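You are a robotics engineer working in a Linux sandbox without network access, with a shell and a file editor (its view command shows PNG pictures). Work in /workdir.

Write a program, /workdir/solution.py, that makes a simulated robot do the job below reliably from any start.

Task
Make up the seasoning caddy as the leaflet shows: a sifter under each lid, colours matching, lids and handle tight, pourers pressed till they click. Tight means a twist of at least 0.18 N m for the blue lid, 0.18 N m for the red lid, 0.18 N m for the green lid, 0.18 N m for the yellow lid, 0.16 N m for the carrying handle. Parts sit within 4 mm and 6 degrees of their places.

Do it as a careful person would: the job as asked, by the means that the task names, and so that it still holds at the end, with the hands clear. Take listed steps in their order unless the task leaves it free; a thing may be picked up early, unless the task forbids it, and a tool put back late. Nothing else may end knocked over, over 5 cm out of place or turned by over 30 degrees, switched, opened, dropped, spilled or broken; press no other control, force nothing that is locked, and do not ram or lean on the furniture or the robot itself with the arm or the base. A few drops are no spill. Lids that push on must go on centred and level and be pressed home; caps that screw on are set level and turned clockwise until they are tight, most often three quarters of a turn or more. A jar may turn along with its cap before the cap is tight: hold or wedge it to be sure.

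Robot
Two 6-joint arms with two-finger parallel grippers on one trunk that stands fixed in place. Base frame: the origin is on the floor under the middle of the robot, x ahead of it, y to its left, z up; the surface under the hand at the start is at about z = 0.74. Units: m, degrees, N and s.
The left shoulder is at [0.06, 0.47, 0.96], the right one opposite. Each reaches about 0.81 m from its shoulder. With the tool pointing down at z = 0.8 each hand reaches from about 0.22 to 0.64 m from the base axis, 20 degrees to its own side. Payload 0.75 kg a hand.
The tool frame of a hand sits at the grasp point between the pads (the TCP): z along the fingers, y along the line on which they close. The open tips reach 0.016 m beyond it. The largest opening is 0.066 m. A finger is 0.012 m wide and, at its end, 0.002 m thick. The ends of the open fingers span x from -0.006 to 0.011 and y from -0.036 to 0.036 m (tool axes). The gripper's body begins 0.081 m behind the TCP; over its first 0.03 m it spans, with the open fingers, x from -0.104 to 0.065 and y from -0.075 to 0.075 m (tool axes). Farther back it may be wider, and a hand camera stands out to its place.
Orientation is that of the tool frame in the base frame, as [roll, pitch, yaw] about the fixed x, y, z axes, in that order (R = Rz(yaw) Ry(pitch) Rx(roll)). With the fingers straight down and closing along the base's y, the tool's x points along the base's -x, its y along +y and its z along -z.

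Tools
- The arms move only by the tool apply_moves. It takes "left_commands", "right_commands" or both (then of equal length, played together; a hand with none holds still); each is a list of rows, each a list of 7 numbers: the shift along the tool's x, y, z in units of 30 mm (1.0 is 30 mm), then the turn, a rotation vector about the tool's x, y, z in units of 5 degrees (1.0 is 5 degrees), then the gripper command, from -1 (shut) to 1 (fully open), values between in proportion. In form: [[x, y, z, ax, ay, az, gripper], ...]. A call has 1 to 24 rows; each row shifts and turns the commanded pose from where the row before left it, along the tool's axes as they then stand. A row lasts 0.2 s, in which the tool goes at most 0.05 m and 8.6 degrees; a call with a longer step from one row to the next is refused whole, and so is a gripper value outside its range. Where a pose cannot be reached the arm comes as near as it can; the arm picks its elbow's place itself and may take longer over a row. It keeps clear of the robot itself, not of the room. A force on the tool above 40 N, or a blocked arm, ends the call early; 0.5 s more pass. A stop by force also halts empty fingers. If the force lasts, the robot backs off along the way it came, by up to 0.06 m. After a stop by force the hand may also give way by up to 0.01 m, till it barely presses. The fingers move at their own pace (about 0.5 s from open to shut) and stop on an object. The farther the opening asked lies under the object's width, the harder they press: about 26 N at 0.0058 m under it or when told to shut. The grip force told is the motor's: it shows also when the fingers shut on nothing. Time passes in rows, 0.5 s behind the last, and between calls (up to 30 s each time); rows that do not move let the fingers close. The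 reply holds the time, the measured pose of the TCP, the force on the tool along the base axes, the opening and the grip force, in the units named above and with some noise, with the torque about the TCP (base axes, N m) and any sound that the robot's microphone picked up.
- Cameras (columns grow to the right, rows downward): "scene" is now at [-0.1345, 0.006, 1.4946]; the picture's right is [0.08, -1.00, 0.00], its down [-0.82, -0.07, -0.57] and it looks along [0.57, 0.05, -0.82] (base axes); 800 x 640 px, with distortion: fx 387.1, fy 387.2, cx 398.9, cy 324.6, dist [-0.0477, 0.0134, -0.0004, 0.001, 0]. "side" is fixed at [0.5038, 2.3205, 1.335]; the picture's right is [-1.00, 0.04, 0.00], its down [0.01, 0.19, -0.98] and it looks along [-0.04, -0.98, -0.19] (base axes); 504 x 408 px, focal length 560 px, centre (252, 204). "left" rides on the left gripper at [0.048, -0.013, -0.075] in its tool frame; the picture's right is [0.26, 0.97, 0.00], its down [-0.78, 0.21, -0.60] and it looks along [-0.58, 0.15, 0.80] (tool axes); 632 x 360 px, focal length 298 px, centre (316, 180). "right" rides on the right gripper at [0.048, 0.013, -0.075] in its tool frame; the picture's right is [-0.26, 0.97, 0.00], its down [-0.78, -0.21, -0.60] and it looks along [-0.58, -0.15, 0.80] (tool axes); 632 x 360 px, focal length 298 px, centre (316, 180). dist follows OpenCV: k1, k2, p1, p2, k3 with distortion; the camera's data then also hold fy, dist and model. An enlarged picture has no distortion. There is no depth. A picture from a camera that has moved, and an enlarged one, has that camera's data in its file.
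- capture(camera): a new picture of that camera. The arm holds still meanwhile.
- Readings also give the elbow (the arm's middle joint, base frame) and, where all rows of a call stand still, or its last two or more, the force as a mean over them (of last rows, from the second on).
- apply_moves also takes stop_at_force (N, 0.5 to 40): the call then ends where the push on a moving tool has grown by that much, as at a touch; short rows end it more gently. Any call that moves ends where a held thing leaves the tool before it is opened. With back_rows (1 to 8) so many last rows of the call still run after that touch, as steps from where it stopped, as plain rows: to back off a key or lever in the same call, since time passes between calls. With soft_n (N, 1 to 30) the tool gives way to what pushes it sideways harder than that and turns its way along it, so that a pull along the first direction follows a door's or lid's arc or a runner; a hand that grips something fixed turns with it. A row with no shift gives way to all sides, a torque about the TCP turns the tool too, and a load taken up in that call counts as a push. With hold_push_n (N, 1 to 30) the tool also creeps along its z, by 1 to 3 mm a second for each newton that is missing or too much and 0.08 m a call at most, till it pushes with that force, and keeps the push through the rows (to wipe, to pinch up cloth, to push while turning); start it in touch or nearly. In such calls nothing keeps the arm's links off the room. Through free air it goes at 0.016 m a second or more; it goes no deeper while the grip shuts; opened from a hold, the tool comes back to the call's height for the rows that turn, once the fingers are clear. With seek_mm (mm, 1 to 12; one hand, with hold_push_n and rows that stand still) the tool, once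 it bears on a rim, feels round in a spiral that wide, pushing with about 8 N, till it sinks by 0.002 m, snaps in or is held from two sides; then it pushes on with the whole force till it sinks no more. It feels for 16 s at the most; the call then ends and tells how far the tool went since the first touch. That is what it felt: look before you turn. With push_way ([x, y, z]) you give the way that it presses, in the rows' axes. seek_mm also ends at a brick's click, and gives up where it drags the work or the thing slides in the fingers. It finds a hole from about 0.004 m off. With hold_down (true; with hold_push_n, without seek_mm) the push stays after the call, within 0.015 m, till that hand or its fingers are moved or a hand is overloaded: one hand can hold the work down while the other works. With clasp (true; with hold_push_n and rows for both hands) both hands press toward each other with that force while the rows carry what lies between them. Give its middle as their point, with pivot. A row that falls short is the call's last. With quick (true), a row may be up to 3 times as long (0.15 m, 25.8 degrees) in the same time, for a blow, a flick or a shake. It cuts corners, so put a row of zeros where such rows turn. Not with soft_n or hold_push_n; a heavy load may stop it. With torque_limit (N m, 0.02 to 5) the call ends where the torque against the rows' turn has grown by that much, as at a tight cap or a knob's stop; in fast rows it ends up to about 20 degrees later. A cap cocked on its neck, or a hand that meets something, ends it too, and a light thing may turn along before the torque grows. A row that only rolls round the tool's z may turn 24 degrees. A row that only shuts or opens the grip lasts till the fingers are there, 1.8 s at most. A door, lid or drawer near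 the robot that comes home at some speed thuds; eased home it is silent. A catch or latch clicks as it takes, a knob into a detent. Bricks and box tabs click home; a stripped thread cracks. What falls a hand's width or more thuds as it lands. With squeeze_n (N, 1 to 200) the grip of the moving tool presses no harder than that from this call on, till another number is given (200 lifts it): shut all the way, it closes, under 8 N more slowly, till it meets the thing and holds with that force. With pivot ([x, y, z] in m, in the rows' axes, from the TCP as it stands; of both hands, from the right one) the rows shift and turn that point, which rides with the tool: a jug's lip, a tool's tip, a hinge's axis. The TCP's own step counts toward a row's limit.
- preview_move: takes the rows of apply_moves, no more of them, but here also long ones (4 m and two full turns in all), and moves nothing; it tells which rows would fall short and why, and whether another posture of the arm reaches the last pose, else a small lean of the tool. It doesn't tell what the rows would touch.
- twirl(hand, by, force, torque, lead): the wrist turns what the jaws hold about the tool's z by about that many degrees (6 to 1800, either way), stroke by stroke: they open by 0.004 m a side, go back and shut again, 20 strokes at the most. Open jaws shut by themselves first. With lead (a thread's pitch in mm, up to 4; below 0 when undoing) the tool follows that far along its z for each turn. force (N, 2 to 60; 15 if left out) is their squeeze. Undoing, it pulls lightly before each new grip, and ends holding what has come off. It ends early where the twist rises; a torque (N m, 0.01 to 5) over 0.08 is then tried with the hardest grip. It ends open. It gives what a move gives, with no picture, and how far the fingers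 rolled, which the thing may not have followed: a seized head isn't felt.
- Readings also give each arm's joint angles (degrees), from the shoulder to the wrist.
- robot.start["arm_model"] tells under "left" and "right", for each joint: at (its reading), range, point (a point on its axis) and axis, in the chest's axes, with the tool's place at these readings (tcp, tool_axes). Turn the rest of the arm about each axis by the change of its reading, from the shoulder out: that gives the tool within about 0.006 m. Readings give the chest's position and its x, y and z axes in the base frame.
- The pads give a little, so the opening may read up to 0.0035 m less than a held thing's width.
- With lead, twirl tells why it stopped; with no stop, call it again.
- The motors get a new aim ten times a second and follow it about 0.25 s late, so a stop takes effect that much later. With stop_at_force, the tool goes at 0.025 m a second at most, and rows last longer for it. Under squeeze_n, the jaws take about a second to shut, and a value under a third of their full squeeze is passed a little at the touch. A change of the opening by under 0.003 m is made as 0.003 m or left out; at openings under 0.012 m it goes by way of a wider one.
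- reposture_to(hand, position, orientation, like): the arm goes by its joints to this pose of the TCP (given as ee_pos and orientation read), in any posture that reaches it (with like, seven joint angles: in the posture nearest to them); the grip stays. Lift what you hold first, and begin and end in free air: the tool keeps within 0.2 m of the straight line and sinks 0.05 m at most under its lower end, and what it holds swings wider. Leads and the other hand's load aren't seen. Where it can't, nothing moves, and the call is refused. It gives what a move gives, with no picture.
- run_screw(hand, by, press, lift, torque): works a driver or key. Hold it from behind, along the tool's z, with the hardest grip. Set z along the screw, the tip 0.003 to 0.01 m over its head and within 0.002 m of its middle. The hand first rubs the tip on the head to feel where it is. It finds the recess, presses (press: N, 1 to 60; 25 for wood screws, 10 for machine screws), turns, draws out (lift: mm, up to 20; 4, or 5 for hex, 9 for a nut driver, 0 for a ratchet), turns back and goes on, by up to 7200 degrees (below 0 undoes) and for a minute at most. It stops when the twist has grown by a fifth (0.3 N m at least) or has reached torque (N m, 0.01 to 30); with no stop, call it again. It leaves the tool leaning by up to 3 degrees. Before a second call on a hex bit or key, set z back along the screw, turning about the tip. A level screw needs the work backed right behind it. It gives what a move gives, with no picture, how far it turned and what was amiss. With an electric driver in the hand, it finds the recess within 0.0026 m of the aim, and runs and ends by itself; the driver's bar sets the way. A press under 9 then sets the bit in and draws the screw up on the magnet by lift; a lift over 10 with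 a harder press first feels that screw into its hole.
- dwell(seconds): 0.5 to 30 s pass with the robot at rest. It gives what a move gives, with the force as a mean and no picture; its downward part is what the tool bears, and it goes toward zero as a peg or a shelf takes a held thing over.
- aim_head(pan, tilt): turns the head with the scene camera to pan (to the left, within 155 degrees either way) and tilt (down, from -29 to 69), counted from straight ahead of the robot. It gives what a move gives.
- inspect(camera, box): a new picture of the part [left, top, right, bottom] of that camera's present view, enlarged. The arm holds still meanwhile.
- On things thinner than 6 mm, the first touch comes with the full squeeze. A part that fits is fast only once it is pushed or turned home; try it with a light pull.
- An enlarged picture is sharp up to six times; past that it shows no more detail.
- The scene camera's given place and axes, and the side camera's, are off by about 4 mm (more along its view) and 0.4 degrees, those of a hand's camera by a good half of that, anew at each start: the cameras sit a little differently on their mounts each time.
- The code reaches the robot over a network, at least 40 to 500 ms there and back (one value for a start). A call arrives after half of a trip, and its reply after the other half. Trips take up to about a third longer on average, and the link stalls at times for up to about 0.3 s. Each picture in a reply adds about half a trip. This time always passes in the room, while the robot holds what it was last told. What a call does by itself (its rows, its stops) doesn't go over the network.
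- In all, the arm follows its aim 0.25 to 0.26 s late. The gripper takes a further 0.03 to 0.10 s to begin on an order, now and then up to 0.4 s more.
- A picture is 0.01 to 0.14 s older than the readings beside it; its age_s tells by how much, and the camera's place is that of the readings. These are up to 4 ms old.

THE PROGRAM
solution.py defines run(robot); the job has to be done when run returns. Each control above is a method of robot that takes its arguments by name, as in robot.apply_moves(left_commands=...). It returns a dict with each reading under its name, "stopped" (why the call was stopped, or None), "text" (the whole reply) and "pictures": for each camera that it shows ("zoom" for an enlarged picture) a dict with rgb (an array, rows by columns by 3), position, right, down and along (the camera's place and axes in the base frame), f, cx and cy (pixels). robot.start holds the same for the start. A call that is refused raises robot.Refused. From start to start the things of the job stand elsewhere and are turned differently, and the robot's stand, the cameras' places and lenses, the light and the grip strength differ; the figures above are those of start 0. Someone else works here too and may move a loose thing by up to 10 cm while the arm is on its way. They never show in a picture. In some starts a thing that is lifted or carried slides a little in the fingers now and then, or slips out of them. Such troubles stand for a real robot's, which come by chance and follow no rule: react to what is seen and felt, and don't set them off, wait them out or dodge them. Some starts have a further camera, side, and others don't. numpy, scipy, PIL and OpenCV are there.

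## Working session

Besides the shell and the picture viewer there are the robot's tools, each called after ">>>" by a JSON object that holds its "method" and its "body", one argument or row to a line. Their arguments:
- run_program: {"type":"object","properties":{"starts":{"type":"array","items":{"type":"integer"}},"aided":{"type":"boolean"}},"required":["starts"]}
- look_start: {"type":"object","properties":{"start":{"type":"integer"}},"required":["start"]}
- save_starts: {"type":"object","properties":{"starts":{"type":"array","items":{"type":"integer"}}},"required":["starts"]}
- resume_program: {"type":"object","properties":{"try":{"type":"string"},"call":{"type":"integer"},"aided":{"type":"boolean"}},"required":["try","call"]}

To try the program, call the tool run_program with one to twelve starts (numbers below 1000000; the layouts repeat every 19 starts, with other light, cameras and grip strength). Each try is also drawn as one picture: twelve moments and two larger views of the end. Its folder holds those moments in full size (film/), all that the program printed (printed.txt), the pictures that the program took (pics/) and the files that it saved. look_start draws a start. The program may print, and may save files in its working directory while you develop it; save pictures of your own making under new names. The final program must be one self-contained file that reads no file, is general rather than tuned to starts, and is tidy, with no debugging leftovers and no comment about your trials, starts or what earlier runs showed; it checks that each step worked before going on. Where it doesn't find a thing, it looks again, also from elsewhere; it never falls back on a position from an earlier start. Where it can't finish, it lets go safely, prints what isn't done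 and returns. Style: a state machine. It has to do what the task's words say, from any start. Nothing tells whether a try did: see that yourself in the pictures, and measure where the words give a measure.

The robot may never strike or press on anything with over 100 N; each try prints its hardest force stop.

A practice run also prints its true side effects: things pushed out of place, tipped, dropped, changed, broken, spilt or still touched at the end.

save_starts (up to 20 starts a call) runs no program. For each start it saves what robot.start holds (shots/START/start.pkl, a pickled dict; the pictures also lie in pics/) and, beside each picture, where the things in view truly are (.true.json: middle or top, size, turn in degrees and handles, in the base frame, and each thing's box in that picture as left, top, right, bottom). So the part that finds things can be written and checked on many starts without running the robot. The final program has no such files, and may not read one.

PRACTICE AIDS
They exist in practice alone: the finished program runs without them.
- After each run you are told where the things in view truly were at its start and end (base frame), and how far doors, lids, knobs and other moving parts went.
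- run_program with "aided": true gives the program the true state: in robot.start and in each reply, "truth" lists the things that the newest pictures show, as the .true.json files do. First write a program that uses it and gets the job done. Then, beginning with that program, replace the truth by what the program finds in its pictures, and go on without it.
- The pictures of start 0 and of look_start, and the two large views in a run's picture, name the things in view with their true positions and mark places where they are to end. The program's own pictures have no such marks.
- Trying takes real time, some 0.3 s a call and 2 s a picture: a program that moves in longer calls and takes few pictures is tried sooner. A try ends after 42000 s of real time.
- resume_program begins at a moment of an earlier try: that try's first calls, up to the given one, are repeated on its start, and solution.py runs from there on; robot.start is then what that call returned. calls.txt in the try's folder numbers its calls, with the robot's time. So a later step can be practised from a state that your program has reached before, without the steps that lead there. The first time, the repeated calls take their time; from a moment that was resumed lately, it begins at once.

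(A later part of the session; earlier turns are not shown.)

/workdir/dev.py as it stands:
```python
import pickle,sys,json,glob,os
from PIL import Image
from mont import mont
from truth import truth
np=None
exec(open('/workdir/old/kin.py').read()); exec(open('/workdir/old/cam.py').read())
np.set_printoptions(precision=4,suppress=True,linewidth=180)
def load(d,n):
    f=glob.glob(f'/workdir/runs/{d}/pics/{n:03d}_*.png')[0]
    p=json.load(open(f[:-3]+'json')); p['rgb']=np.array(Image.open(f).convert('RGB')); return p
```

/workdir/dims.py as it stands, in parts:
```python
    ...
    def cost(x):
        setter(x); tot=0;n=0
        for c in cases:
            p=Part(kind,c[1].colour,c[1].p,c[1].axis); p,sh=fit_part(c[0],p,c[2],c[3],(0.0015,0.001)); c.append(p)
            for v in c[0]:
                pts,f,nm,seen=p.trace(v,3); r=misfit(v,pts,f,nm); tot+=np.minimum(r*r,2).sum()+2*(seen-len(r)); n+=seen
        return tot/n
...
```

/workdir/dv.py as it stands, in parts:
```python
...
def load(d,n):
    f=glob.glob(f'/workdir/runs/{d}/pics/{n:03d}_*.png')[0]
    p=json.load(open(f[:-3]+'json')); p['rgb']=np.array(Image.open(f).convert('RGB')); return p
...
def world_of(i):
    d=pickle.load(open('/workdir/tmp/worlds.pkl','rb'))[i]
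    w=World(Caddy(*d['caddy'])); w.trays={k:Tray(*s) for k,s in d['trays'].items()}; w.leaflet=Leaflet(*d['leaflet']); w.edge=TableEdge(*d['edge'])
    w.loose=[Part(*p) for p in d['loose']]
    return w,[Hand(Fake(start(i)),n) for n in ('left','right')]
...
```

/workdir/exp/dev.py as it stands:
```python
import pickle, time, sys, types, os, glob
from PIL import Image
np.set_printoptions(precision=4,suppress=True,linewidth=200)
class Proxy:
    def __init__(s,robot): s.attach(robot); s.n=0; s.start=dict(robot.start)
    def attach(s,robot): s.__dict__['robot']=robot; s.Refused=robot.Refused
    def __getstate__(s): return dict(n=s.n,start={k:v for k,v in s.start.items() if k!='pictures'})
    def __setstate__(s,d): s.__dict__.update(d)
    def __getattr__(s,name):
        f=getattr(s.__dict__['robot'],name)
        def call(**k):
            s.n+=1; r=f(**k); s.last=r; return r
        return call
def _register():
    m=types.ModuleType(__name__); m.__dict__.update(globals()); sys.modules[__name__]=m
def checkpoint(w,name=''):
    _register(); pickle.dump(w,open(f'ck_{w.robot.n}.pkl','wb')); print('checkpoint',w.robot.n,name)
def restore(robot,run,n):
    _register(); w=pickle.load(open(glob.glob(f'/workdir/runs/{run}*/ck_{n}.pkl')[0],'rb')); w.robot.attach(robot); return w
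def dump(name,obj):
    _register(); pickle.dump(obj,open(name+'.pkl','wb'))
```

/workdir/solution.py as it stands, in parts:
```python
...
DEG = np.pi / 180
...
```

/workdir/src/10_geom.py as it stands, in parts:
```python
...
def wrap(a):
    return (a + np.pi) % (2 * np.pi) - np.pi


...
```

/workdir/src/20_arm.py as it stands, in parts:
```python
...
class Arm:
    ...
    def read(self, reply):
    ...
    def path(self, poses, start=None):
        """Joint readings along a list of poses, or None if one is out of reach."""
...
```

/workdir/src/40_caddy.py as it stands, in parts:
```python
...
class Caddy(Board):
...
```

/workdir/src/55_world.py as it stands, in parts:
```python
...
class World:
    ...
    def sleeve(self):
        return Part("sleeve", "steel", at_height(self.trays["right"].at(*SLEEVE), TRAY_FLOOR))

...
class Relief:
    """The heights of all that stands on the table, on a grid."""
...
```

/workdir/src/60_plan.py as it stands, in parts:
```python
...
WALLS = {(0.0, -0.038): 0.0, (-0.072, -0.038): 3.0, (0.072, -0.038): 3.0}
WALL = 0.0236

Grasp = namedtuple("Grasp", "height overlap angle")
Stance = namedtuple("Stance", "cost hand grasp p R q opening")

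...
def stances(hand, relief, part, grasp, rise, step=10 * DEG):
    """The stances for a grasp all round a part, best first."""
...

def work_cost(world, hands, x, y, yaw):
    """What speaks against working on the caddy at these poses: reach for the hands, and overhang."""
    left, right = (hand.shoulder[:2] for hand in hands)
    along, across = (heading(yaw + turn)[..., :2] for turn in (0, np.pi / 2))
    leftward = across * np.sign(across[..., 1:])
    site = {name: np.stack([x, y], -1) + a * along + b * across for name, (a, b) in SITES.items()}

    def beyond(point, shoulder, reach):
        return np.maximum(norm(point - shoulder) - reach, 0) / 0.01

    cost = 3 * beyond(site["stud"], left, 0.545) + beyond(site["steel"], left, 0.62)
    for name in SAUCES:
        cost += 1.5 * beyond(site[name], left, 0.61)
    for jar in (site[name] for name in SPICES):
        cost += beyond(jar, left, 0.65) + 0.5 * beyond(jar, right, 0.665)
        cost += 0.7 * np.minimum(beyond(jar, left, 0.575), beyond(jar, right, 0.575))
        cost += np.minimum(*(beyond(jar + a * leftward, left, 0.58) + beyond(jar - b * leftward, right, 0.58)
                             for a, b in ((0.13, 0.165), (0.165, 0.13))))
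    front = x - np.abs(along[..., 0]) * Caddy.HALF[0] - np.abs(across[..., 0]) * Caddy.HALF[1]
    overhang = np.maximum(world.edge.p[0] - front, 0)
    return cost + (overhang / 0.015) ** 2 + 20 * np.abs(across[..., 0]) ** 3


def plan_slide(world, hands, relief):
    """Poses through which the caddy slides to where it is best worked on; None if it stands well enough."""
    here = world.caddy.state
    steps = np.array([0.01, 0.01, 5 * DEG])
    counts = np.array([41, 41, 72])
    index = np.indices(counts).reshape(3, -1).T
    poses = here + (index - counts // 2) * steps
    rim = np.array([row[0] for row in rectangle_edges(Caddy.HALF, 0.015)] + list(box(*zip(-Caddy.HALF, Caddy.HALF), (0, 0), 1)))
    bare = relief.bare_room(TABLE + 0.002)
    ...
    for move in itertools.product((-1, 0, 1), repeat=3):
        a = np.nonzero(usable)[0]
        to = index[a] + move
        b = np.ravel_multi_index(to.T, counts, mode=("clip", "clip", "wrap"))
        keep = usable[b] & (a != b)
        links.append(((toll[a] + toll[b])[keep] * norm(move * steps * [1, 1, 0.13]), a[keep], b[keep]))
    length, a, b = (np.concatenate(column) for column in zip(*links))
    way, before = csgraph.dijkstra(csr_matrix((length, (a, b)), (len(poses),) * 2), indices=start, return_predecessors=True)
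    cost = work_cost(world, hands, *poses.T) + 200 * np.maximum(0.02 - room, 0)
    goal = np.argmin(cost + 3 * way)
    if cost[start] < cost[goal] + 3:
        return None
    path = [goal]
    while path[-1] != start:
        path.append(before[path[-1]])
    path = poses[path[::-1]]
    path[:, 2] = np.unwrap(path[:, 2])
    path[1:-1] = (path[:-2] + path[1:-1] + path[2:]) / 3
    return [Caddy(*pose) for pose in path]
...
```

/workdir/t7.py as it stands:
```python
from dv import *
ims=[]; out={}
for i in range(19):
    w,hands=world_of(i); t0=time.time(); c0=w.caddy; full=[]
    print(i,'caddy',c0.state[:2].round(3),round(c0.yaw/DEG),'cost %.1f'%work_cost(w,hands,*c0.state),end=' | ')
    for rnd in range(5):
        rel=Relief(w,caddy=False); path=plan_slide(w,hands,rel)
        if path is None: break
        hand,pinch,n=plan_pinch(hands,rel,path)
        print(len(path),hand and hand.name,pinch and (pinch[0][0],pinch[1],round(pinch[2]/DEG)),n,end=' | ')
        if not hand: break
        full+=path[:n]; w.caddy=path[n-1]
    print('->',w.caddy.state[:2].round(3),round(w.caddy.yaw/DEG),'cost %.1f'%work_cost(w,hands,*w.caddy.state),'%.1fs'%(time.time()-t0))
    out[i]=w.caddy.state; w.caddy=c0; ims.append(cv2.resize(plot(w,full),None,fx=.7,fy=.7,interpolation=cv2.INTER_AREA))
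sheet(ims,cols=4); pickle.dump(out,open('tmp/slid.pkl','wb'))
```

```bash
cd /workdir && python3 - <<'EOF'
s=open('src/60_plan.py').read()
a=s.index("def work_cost("); b=s.index("def plan_slide(")
s=s[:a]+'''def work_cost(world, x, y, yaw):
    """What speaks against working on the caddy at these poses: distance from WORK_POSE, and overhang."""
    off = np.stack([x - WORK_POSE[0], y - WORK_POSE[1], wrap(yaw - WORK_POSE[2])], -1) / WORK_LEEWAY
    front = x - np.abs(np.cos(yaw)) * Caddy.HALF[0] - np.abs(np.sin(yaw)) * Caddy.HALF[1]
    return np.sum(off * off, -1) + (np.maximum(world.edge.p[0] - front, 0) / 0.025) ** 4


'''+s[b:]
s=s.replace("def plan_slide(world, hands, relief):","def plan_slide(world, relief):").replace("work_cost(world, hands, *poses.T)","work_cost(world, *poses.T)")
s=s.replace("    if cost[start] < cost[goal] + 3:","    if cost[start] < cost[goal] + 1.5:")
s=s.replace("WALL = 0.0236\n","WALL = 0.0236\n# Where both hands reach all of the caddy: near the robot, lengthwise, its jars toward the right hand.\nWORK_POSE, WORK_LEEWAY = np.array([0.38, 0.08, -8 * DEG]), np.array([0.025, 0.025, 6 * DEG])\n")
open('src/60_plan.py','w').write(s)
s=open('t7.py').read().replace("work_cost(w,hands,","work_cost(w,").replace("plan_slide(w,hands,rel)","plan_slide(w,rel)").replace("'%.1fs'%(time.time()-t0))","'edge %.3f'%w.edge.p[0])")
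open('t7.py','w').write(s)
EOF
python3 t7.py
cat > tmp/t.py <<'EOF'
import sys; sys.path.insert(0,'/workdir')
from dv import *
SL=pickle.load(open('tmp/slid.pkl','rb'))
for i in (2,11,4,12):
    w,hands=world_of(i); w.caddy=Caddy(*SL[i]); w.loose=[p for p in w.loose if p.kind=='handle']; part=w.loose[0]; rel=Relief(w,[part]); h=hands[1]
    print(i,part.p,part.axis,w.sleeve().p,w.leaflet.p)
    for ht in (.11,.095,.075,.05,.025):
        print(ht,[(a,[(round(np.arcsin(s.R[2,1])/DEG),round(float(s.cost),1)) for s in stances(h,rel,part,Grasp(ht,.005,a*DEG),.04)[:1]]) for a in (90,75,105,60,120,-90,-75,-105,-60,-120) if stances(h,rel,part,Grasp(ht,.005,a*DEG),.04)])
EOF
python3 tmp/t.py
```

```text
0 caddy [ 0.451 -0.014] 190 cost 752.7 | 34 right (0.072, 1, 0) 31 | 4 left (0.0, 1, 0) 4 | -> [0.391 0.056] 355 cost 1.5 edge 0.250
1 caddy [0.443 0.158] 183 cost 810.0 | 36 left (0.0, 1, 0) 36 | -> [0.383 0.078] 353 cost 0.2 edge 0.241
2 caddy [0.426 0.01 ] 234 cost 395.5 | 25 left (-0.072, 1, 0) 25 | -> [0.386 0.08 ] 354 cost 0.3 edge 0.242
3 caddy [0.446 0.162] 173 cost 908.9 | 37 left (0.0, -1, 0) 37 | -> [0.396 0.092] -7 cost 0.8 edge 0.252
4 caddy [0.453 0.162] 199 cost 671.1 | 32 left (0.0, 1, 0) 32 | -> [0.393 0.082] 354 cost 0.6 edge 0.253
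5 caddy [0.469 0.013] 277 cost 174.2 | 16 right (0.0, 1, 12) 16 | -> [0.379 0.083] 352 cost 0.0 edge 0.219
6 caddy [0.497 0.099] 162 cost 820.7 | 34 left (0.0, -1, 0) 34 | -> [0.427 0.079] -3 cost 5.9 edge 0.302
7 caddy [0.506 0.03 ] 75 cost 220.2 | 17 left (0.0, -1, 24) 17 | -> [0.436 0.08 ] -5 cost 6.6 edge 0.307
8 caddy [ 0.43  -0.034] 253 cost 294.3 | 22 right (0.0, 1, 0) 22 | -> [0.38  0.056] 353 cost 1.0 edge 0.224
9 caddy [ 0.505 -0.014] 170 cost 918.6 | 36 right (0.0, -1, 36) 20 | 17 left (0.0, -1, 36) 17 | -> [0.425 0.066] -5 cost 4.7 edge 0.293
10 caddy [0.451 0.117] 347 cost 10.7 | 7 left (0.0, 1, 0) 7 | -> [0.391 0.077] 352 cost 0.6 edge 0.252
11 caddy [0.425 0.139] 78 cost 211.8 | 18 left (0.0, -1, 0) 18 | -> [0.385 0.079] -7 cost 0.3 edge 0.244
12 caddy [0.491 0.075] 324 cost 41.9 | 8 left (0.0, 1, 0) 8 | -> [0.421 0.075] 354 cost 3.2 edge 0.283
13 caddy [ 0.451 -0.029] 41 cost 94.0 | 11 right (0.0, -1, 0) 11 | -> [0.391 0.061] -9 cost 1.0 edge 0.249
14 caddy [0.483 0.068] 269 cost 206.7 | 18 left (0.0, 1, 0) 18 | -> [0.423 0.078] 354 cost 4.7 edge 0.294
15 caddy [0.493 0.167] 8 cost 39.2 | 9 left (0.0, 1, 0) 9 | -> [0.423 0.087] -2 cost 4.7 edge 0.293
16 caddy [0.528 0.004] 272 cost 222.3 | 18 right (0.0, 1, 24) 18 | -> [0.428 0.084] 357 cost 4.8 edge 0.295
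17 caddy [ 0.451 -0.032] 271 cost 211.1 | 19 right (0.0, 1, 0) 19 | -> [0.381 0.048] 356 cost 2.2 edge 0.241
18 caddy [0.452 0.018] 311 cost 60.5 | 9 right (0.0, 1, 12) 9 | -> [0.392 0.078] 351 cost 0.7 edge 0.254
2 [ 0.6686 -0.2454  0.7548] [-0.9654  0.2559  0.0498] [ 0.5829 -0.2483  0.744 ] [0.6697 0.0602 0.74  ]
0.11 [(90, [(0, 1.9)]), (75, [(0, 0.8)]), (60, [(0, 0.7)]), (-90, [(0, 1.5)]), (-75, [(0, 0.5)]), (-60, [(0, 0.6)])]
0.095 []
0.075 []
0.05 []
0.025 [(90, [(-30, 3.5)]), (75, [(-10, 1.5)]), (60, [(0, 0.4)]), (-90, [(30, 2.8)]), (-75, [(10, 1.1)]), (-60, [(0, 0.2)])]
11 [ 0.5488 -0.0652  0.7512] [ 0.751  -0.6587  0.0451] [ 0.5854 -0.1436  0.744 ] [0.668  0.0749 0.74  ]
0.11 []
0.095 []
0.075 []
0.05 []
0.025 []
4 [ 0.5455 -0.1541  0.7525] [0.638  0.7696 0.0261] [ 0.5925 -0.1249  0.744 ] [0.6835 0.0866 0.74  ]
0.11 []
0.095 [(120, [(10, 4.8)]), (-120, [(-10, 5.3)])]
0.075 []
0.05 []
0.025 [(105, [(0, 0.9)]), (120, [(0, 0.9)]), (-105, [(0, 1.7)]), (-120, [(0, 1.3)])]
12 [ 0.5814 -0.2226  0.75  ] [0.4505 0.8908 0.0592] [ 0.6242 -0.1769  0.744 ] [0.7263 0.0846 0.74  ]
0.11 []
0.095 [(105, [(-10, 3.6)]), (120, [(-10, 6.9)]), (-105, [(10, 3.9)]), (-120, [(10, 7.1)])]
0.075 []
0.05 []
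0.025 [(90, [(0, 1.1)]), (105, [(0, 0.2)]), (-90, [(0, 1.1)]), (-105, [(0, 0.5)])]
```

```bash
cd /workdir && cat exp/prim.py exp/e9.py exp/e10.py exp/e15.py; cat runs/025*/printed.txt | head -60; tail -30 runs/025*/calls.txt | cut -c1-200
```

```text
SHOTS=[]
def shot(tag,v,*parts): SHOTS.append((tag,v,parts)); dump('shots',SHOTS)
def go(a,p,R,**k): return a.follow(a.line(p,R),**k)
def over(a,p,R,z=.94):
    go(a,at_height(a.pose()[0],max(z,a.pose()[0][2])),None); a.swing(a.solve(at_height(p,z),R)); go(a,p,R)
def truth_now(w,*names):
    T=w.robot.capture(camera='scene')['truth']
    for t in T:
        if any(n in t['name'] for n in names): print('   truth',t['name'],t['centre'],t['yaw'],t['tilt'],{k:v for k,v in t.items() if k not in('name','centre','yaw','tilt','size','box','foot_top_z')})
def pick(w,a,part,h,R,width,hover=.04,zg=.008,squeeze=200):
    G=np.array([FINGER_X,0,zg]); a.opening=min(OPEN,width+.014)
    over(a,part.at(h)-R@G+hover*UP,R)
    v=a.look(); part,sh,n=fit_part([v],part,np.diag([.005,.005,.001]),np.eye(3)*.001); shot('pre',v,part)
    p=part.at(h)-R@G
    go(a,p+.012*UP,R); go(a,p,R); print('at grasp err',((a.pose()[0]-p)*1e3).round(1))
    v=a.look(); part,sh,n=fit_part([v],part,np.diag([.002,.002,.0005]),np.eye(3)*.001); shot('down',v,part)
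    a.grip(0,squeeze_n=squeeze); a.take(part); print('grip',a.width,a.grip_force,'held',a.held.p*1e3,a.held.axis)
    go(a,a.pose()[0]+.04*UP,None); inhand(a); 
def inhand(a,v=None):
    v=v or a.look(); R=a.pose()[1]
    f,sh,n=fit_part([v],a.carried(),R*[.002,.002,.001],R*np.array([1,1,.01])*DEG); a.take(f); shot('held',v,f); print('  in hand',a.held.p*1e3,a.held.axis,round(sh,2),n,a.width); return v
def lower(a,foot,R,heights,**k):
    for dz in heights:
        p,R=a.placing(foot+dz*UP,R); st=go(a,p,R,free=dz>0.001,**k); c=a.carried()
        print('  want %.1f'%(dz*1e3),'foot',((c.p-foot)*1e3).round(1),'axis',(c.axis[:2]/DEG).round(1),'F',a.force,st or '',a.reply.get('sound') or '')
def recaddy(w,a,v,placed=()):
    for part in placed: v.hide(part.hull(),3)
    if a.held: v.hide(a.carried().hull(),3)
    cad,sh=fit_caddy([v],w.caddy); print('  caddy moved',((cad.state-w.caddy.state)*[1e3,1e3,1/DEG]).round(2),round(sh,2)); w.caddy=cad
def release(a,width):
    a.grip(width); a.held=None; go(a,a.pose()[0]+.05*UP,None)
def run(robot):
    w=restore(robot,'015',102); robot=w.robot
    L,Rr=w.hands['left'],w.hands['right']; a=Rr
    s=Part('lid','yellow',true_at(w,'yellow lid')); b=bearing(s.p-Rr.shoulder)
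    pick(w,Rr,s,.013,hand_axes(b+.9),.047,zg=.008,hover=.045)
    foot=w.caddy.well('yellow'); R=hand_axes(bearing(foot-Rr.shoulder))@rot_z(-80*DEG); top=foot+.074*UP
    over(Rr,*Rr.placing(top+.03*UP,R)); v=inhand(Rr); 
    sf,sh,n=fit_part([v],Part('sifter','white',foot+.064*UP),np.diag([.002,.002,.001]),np.eye(3)*.001); print('sifter',(sf.p-foot)*1e3,sh,n); shot('sifter',v,sf)
    recaddy(w,Rr,v,[w.jar]); top=w.caddy.well('yellow')+.074*UP
    checkpoint(w,'lid over jar')
    lower(Rr,top,R,(.012,.006,.002,-.002,-.006,-.010,-.014,-.018,-.022)); inhand(Rr); truth_now(w,'caddy','cumin','yellow lid')
    checkpoint(w,'lid on jar')
    for k in range(8):
        r=robot.twirl(hand='right',by=90,force=15,torque=.22,lead=3); a.read(r); print(k,r['text'][:400].replace('\n',' | ') if k<1 else (r['stopped'],r['text'].split('\n')[0][:200]),a.pose()[0],a.force,a.torque); truth_now(w,'caddy','cumin','yellow lid')
    shot('end',a.look())
def yaws(w):
    T=w.robot.capture(camera='scene')['truth']; g=lambda n:[t for t in T if n in t['name']][0]
    return g('caddy')['yaw'],g('cumin')['yaw'],g('yellow lid')['yaw'],g('yellow lid')['centre'][2],g('caddy')['centre'][:2]
def run(robot):
    w=restore(robot,'016',127); robot=w.robot
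    a=w.hands['right']; c=a.carried(); foot=at_height(w.caddy.well('yellow'),c.p[2]); R0=a.pose()[1]
    ang=0
    for F,da in [(10,30),(10,30),(10,30),(10,20),(10,20),(10,10),(10,10),(10,10),(10,10),(20,10),(20,10),(20,10),(28,10),(28,10),(28,10)]:
        angs=np.linspace(ang,ang+da,int(da/6)+2)[1:]; ang+=da
        qs=a.path([a.placing(foot,R0@rot_z(t*DEG)) for t in angs])
        st=a.follow(qs,force=(0,0,-F),free=False)
        y=yaws(w)
        print(F,ang,'q6 %.1f lag %.2f'%(a.q[5]/DEG,(a.aim-a.q)[5]/DEG),'T',a.torque[2],'F',a.force,((a.carried().p-foot)*1e3).round(1),y[:4],'rel',wrap((y[2]-y[1])*DEG)//DEG,st or '',a.reply.get('sound') or '')
    print(a.reply.keys())
    shot('end',a.look())
def yaws(w):
    T=w.robot.capture(camera='scene')['truth']; g=lambda n:[t for t in T if n in t['name']][0]
    return g('caddy')['yaw'],g('caddy')['centre'][:2],g('cumin')['yaw'],g('cumin')['tilt'],g('yellow lid')['yaw'],g('yellow lid')['centre'][2]
def heard(a): return [l for l in a.reply['text'].split('\n') if not l.startswith(('left','right','t:','chest','head','truth'))]
def run(robot):
    w=restore(robot,'016',127); 
    a=w.hands['right']; b=w.hands['left']; foot=w.caddy.well('yellow')
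    a.read(robot.start); a.find_aim(); robot=w.robot; a.held=None
    a.grip(.06); go(a,at_height(foot,.89),None); 
    G=np.array([FINGER_X,0,.009]); Ra=hand_axes(96*DEG,35*DEG); pa=foot+.069*UP-Ra@G
    a.restart(a.solve(pa-.07*Ra[:,2]+.02*UP,Ra))
    Rb=hand_axes(-100*DEG,57*DEG); pb=foot+.028*UP-Rb@G; b.opening=.06
    b.swing(b.solve(pb-.07*Rb[:,2]+.1*UP,Rb)); go(b,pb-.05*Rb[:,2],Rb)
    jar=Part('jar','yellow',foot); lid=Part('lid','yellow',foot+.0545*UP)
    for h in (a,b):
        v=h.look(); f,sh,n=fit_part([v],jar,np.diag([.003,.003,.002]),np.eye(3)*.001); g,sh2,n2=fit_part([v],lid,np.diag([.003,.003,.002]),np.eye(3)*.001); shot(h.name,v,f,g); print(h.name,(f.p-foot)*1e3,sh,n,(g.p-foot)*1e3,sh2,n2)
    go(b,pb-.015*Rb[:,2],Rb); go(b,pb,Rb); print('b err',(b.pose()[0]-pb)*1e3); shot('b at',b.look(),jar); b.grip(0); print(b.width,yaws(w))
    go(a,pa-.015*Ra[:,2],Ra); go(a,pa,Ra); print('a err',(a.pose()[0]-pa)*1e3); shot('a at',a.look(),lid); a.grip(0); print(a.width,yaws(w))
    checkpoint(w,'both hold')
    for k in range(1,9):
        Rt=rot_z(-4*k*DEG); c=foot+.066*UP
        if a.line(c+Rt@(pa-c),Rt@Ra) is None: break
        st=go(a,c+Rt@(pa-c),Rt@Ra,free=False); y=yaws(w)
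        print(k*4,'Ta',a.torque,'Tb',b.torque,'F',a.force,'q5 %.0f'%(a.q[4]/DEG),'az %.1f'%(bearing(a.pose()[1][:,2])/DEG),y,'rel',wrap((y[4]-y[2])*DEG)//DEG,(st or '')[:30],str(heard(a))[:100],a.width)
    print(a.reply['text'][-400:])
    a.grip(.06); b.grip(.06); print(yaws(w))
    shot('scene',scene_zoom(w,foot+box((-.15,.15),(-.15,.15),(0,.2),1)))
right [-0.426   1.1227  0.3878] 0.1 3 [-0.7861 -0.6464 53.6955] 0.9803921568627451 50
left [-0.9107 -5.1519 -0.1451] 0.703125 45 [-0.5569 -0.2134 53.3351] 0.7333333333333333 44
b err [-1.7004  1.3811 -1.2812]
0.0448 (-170.0, [0.448, -0.01], -118.0, 0, -151.0, 0.818)
a err [-0.6006 -1.0172 -1.8603]
0.0459 (-170.0, [0.448, -0.01], -118.0, 0, -151.0, 0.818)
checkpoint 145 both hold
4 Ta [0.09 0.06 0.42] Tb [ 0.02  0.02 -0.1 ] F [ 8.3  9.1 -5.5] q5 30 az 92.4 (-170.0, [0.448, -0.01], -118.0, 0, -152.0, 0.818) rel -34.0  [] 0.0459
8 Ta [0.04 0.01 0.37] Tb [ 0.02  0.02 -0.1 ] F [ 8.   8.6 -5.6] q5 27 az 88.5 (-170.0, [0.448, -0.011], -118.0, 0, -152.0, 0.818) rel -34.0  [] 0.0455
12 Ta [-0.19 -0.17  0.55] Tb [ 0.02  0.02 -0.1 ] F [ 6.2  7.2 -5.1] q5 24 az 84.5 (-170.0, [0.448, -0.011], -118.0, 0, -153.0, 0.818) rel -36.0  [] 0.0451
16 Ta [ 0.03 -0.12  0.58] Tb [ 0.02  0.02 -0.1 ] F [ 7.6  9.4 -6.2] q5 21 az 80.3 (-170.0, [0.448, -0.011], -119.0, 0, -154.0, 0.818) rel -36.0  [] 0.0451
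20 Ta [0.02 0.09 0.63] Tb [ 0.02  0.02 -0.1 ] F [ 9.2 10.1 -7. ] q5 19 az 76.3 (-170.0, [0.447, -0.011], -119.0, 1, -155.0, 0.818) rel -36.0  [] 0.0451
24 Ta [-0.02  0.02  0.51] Tb [ 0.02  0.02 -0.1 ] F [ 8.2 11.2 -7.5] q5 17 az 72.5 (-170.0, [0.447, -0.011], -119.0, 1, -156.0, 0.819) rel -37.0  [] 0.0455
28 Ta [-0.02  0.12  0.36] Tb [ 0.02  0.02 -0.1 ] F [ 9.1 11.3 -5.9] q5 15 az 68.2 (-170.0, [0.447, -0.011], -119.0, 1, -157.0, 0.819) rel -39.0  [] 0.0451
32 Ta [0.08 0.29 0.46] Tb [ 0.02  0.02 -0.1 ] F [ 8.2 12.  -6.9] q5 14 az 64.5 (-170.0, [0.445, -0.012], -120.0, 2, -157.0, 0.819) rel -37.0  [] 0.0448
 [8.2, 12.0, -6.9]
right_ft_torque: [0.08, 0.29, 0.46]
right_grip_width: 0.0448
right_grip_force: 22.4
right_joint angles: [60.5, 31.5, 0.0, 98.8, 6.8, 13.6, -10.1]
right_elbow: [0.1619, -0.2889, 1.1849]
right joints allow a turn about the tool's z of: [180.0, -170.0]
chest position: [-0.0001, 0.0002, 0.96]
chest axes: [[1.0, 0.0, 0.0], [0.0, 1.0, 0.0], [0.0, 0.0, 1.0]]
head pan, tilt: [8.0, 50.1]
(-170.0, [0.445, -0.012], -119.0, 0, -157.0, 0.818)
351 576.1 s apply_moves
352 577.3 s apply_moves
353 577.5 s capture
354 579.3 s apply_moves
355 579.6 s capture
356 581.1 s apply_moves
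357 582.1 s apply_moves
358 582.3 s capture
359 584.2 s apply_moves
360 584.4 s capture
361 585.7 s apply_moves
362 585.9 s capture
363 587.1 s apply_moves
364 587.4 s capture
365 588.7 s apply_moves
366 589.0 s capture
367 590.3 s apply_moves
368 590.5 s capture
369 591.9 s apply_moves
370 592.1 s capture
371 593.4 s apply_moves
372 593.7 s capture
373 595.0 s apply_moves
374 595.2 s capture
375 596.6 s apply_moves
376 596.8 s capture
377 598.1 s apply_moves
378 599.3 s apply_moves
379 599.5 s capture
380 599.9 s inspect
```

```bash
cd /workdir && cat exp/e8.py; cat runs/015*/printed.txt | cut -c1-170 | head -50
```

```text
def run(robot):
    w=setup(robot); checkpoint(w,'calibrated'); robot=w.robot
    L,Rr=w.hands['left'],w.hands['right']
    jar=Part('jar','yellow',true_at(w,'cumin jar')); b=bearing(jar.p-L.shoulder)
    pick(w,L,jar,.04,hand_axes(b+.6),.046,hover=.055)
    foot=w.caddy.well('yellow'); R=hand_axes(bearing(foot-L.shoulder))
    over(L,*L.placing(foot+.05*UP,R),z=.96); v=inhand(L); recaddy(w,L,v); foot=w.caddy.well('yellow')
    checkpoint(w,'jar over well')
    lower(L,foot,R,(.03,.022,.017,.012,.006,.0,-.004)); inhand(L); release(L,.056)
    v=L.look(); jar,sh,n=fit_part([v],jar.posed(foot),np.diag([.002,.002,.002]),np.eye(3)*.001); shot('placed',v,jar); print('jar',(jar.p-foot)*1e3,sh)
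    go(L,at_height(L.pose()[0],.95),None); L.swing(L.rest); truth_now(w,'caddy','cumin'); w.jar=jar
    checkpoint(w,'jar in')
    s=Part('sifter','white',true_at(w,'sifter')); b=bearing(s.p-Rr.shoulder)
    pick(w,Rr,s,.006,hand_axes(b+.5),.038,zg=.012)
    R=hand_axes(bearing(foot-Rr.shoulder)); top=foot+.07*UP
    over(Rr,*Rr.placing(top+.03*UP-R[:,0]*-.0,R)); v=inhand(Rr); recaddy(w,Rr,v,[jar]); top=w.caddy.well('yellow')+.07*UP
    checkpoint(w,'sifter over jar')
    lower(Rr,top,R,(.012,.006,.002,-.002,-.006,-.010,-.015)); inhand(Rr); release(Rr,.05); shot('after',Rr.look())
    go(Rr,at_height(Rr.pose()[0],.95),None); Rr.swing(Rr.rest); truth_now(w,'caddy','cumin','sifter')
    shot('scene',scene_zoom(w,top+box((-.04,.04),(-.04,.04),(-.06,.02),1)))
    checkpoint(w,'sifter on')
caddy [ 0.4426 -0.0104  0.765 ] 189.8959693700072 0.8005634 1.0
left 8 scatter 0.20 [ 0.0816  0.0546 -0.8092 -0.8275  0.6296] [-12.1973  -2.0898  -0.6251] [ 0.0389 -0.2016  0.65  ] [-3.4796 -0.3591  3.1208] [-0.3813  0.036   0.0445]
right 8 scatter 0.28 [-0.385   0.2034  1.6088  1.2297 -1.1923] [ 2.1014 -4.4172  0.4899] [ 0.1232  0.3096 -0.1403] [-0.1727 -0.325  -2.3917] [ 0.1287 -0.0605 -0.0504]
checkpoint 43 calibrated
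at grasp err [0.7 0.1 0.3]
grip 0.0448 25.9 held [ 3.1536 -0.7881 47.6316] [ 0.0015 -0.0009 -1.    ]
  in hand [ 3.2883  0.4801 46.7426] [ 0.0064 -0.0044 -1.    ] 0.86 38 0.0448
  in hand [ 3.3726  0.4098 46.1513] [ 0.007  -0.0021 -1.    ] 0.91 40 0.0448
  caddy moved [0.33 0.16 0.01] 1.0
checkpoint 57 jar over well
  want 30.0 foot [ 0.2 -0.7 30.9] axis [-0.1  0.1] F [ 2.4 -2.3  2.6]  
  want 22.0 foot [ 0.8  0.3 22. ] axis [-0.1 -0.2] F [ 1.2 -1.2  2.9]  
  want 17.0 foot [ 0.1 -0.4 16.9] axis [ 0. -0.] F [ 0.7 -1.8  3.5]  
  want 12.0 foot [-0.1 -0.5 12.6] axis [ 0.1 -0. ] F [ 1.3 -1.9  2.3]  
  want 6.0 foot [-0.4 -0.1  6.6] axis [0.1 0. ] F [ 1.4 -2.2  2.8]  
  want 0.0 foot [ 0.2 -0.4  3.3] axis [0.  0.2] F [-0.3 -0.8  9.3]  
  want -4.0 foot [ 0.5 -1.   3.2] axis [-0.1  0.3] F [ 2.3 -3.8 12.6]  
  in hand [ 3.4463  0.473  45.487 ] [ 0.0106 -0.0045 -0.9999] 0.88 36 0.0448
jar [ 1.1281 -0.5217  2.2457] 0.4375
   truth bamboo caddy [0.448, -0.01, 0.761] -170.0 0 {}
   truth cumin jar [0.336, 0.008, 0.787] -172.0 0 {}
checkpoint 72 jar in
at grasp err [ 0.5 -0.2  0.7]
grip 0.0366 26.5 held [ 2.6504  0.5902 18.2827] [-0.0024 -0.0037 -1.    ]
  in hand [ 2.3795  0.2146 18.2166] [-0.0012  0.0033 -1.    ] 0.67 22 0.0366
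  in hand [ 2.8821 -0.1392 17.9878] [ 0.0003  0.0052 -1.    ] 0.88 29 0.0366
  caddy moved [-0.3  -0.19 -0.01] 1.0
checkpoint 86 sifter over jar
  want 12.0 foot [ 0.1 -0.6 13.5] axis [-0.3 -0.2] F [1.2 1.9 3. ]  
  want 6.0 foot [-0.2 -0.9  6.1] axis [-0.   0.1] F [ -6.  -11.4   0.5]  
  want 2.0 foot [0.1 0.4 2.4] axis [-0.  -0.1] F [-2.1 -3.8  1.4]  
  want -2.0 foot [ 0.2  0.  -1.1] axis [-0.2 -0.2] F [0.1 1.1 2.9]  
  want -6.0 foot [ 0.1 -0.5 -5.6] axis [-0.   0.1] F [ -7.3 -13.5   2.4]  
  want -10.0 foot [ 1.1  0.8 -5.6] axis [-0.3 -0.4] F [ 3.1  8.5 10.5]  
  want -15.0 foot [ 1.4  1.3 -5.6] axis [-0.4 -0.7] F [-1.7 -2.6 12.7]  
  in hand [ 2.9355 -0.1783 18.0184] [-0.0055  0.0086 -0.9999] 0.97 32 0.0366
   truth bamboo caddy [0.448, -0.01, 0.761] -170.0 0 {}
   truth sifter [0.337, 0.008, 0.821] -107.0 0 {}
   truth sifter [0.37, -0.37, 0.749] 69.0 0 {}
   truth sifter [0.372, -0.442, 0.749] 88.0 0 {}
   truth cumin jar [0.337, 0.009, 0.787] -170.0 0 {}
   truth sifter [0.328, -0.295, 0.745] 90.0 0 {}
checkpoint 102 sifter on
```

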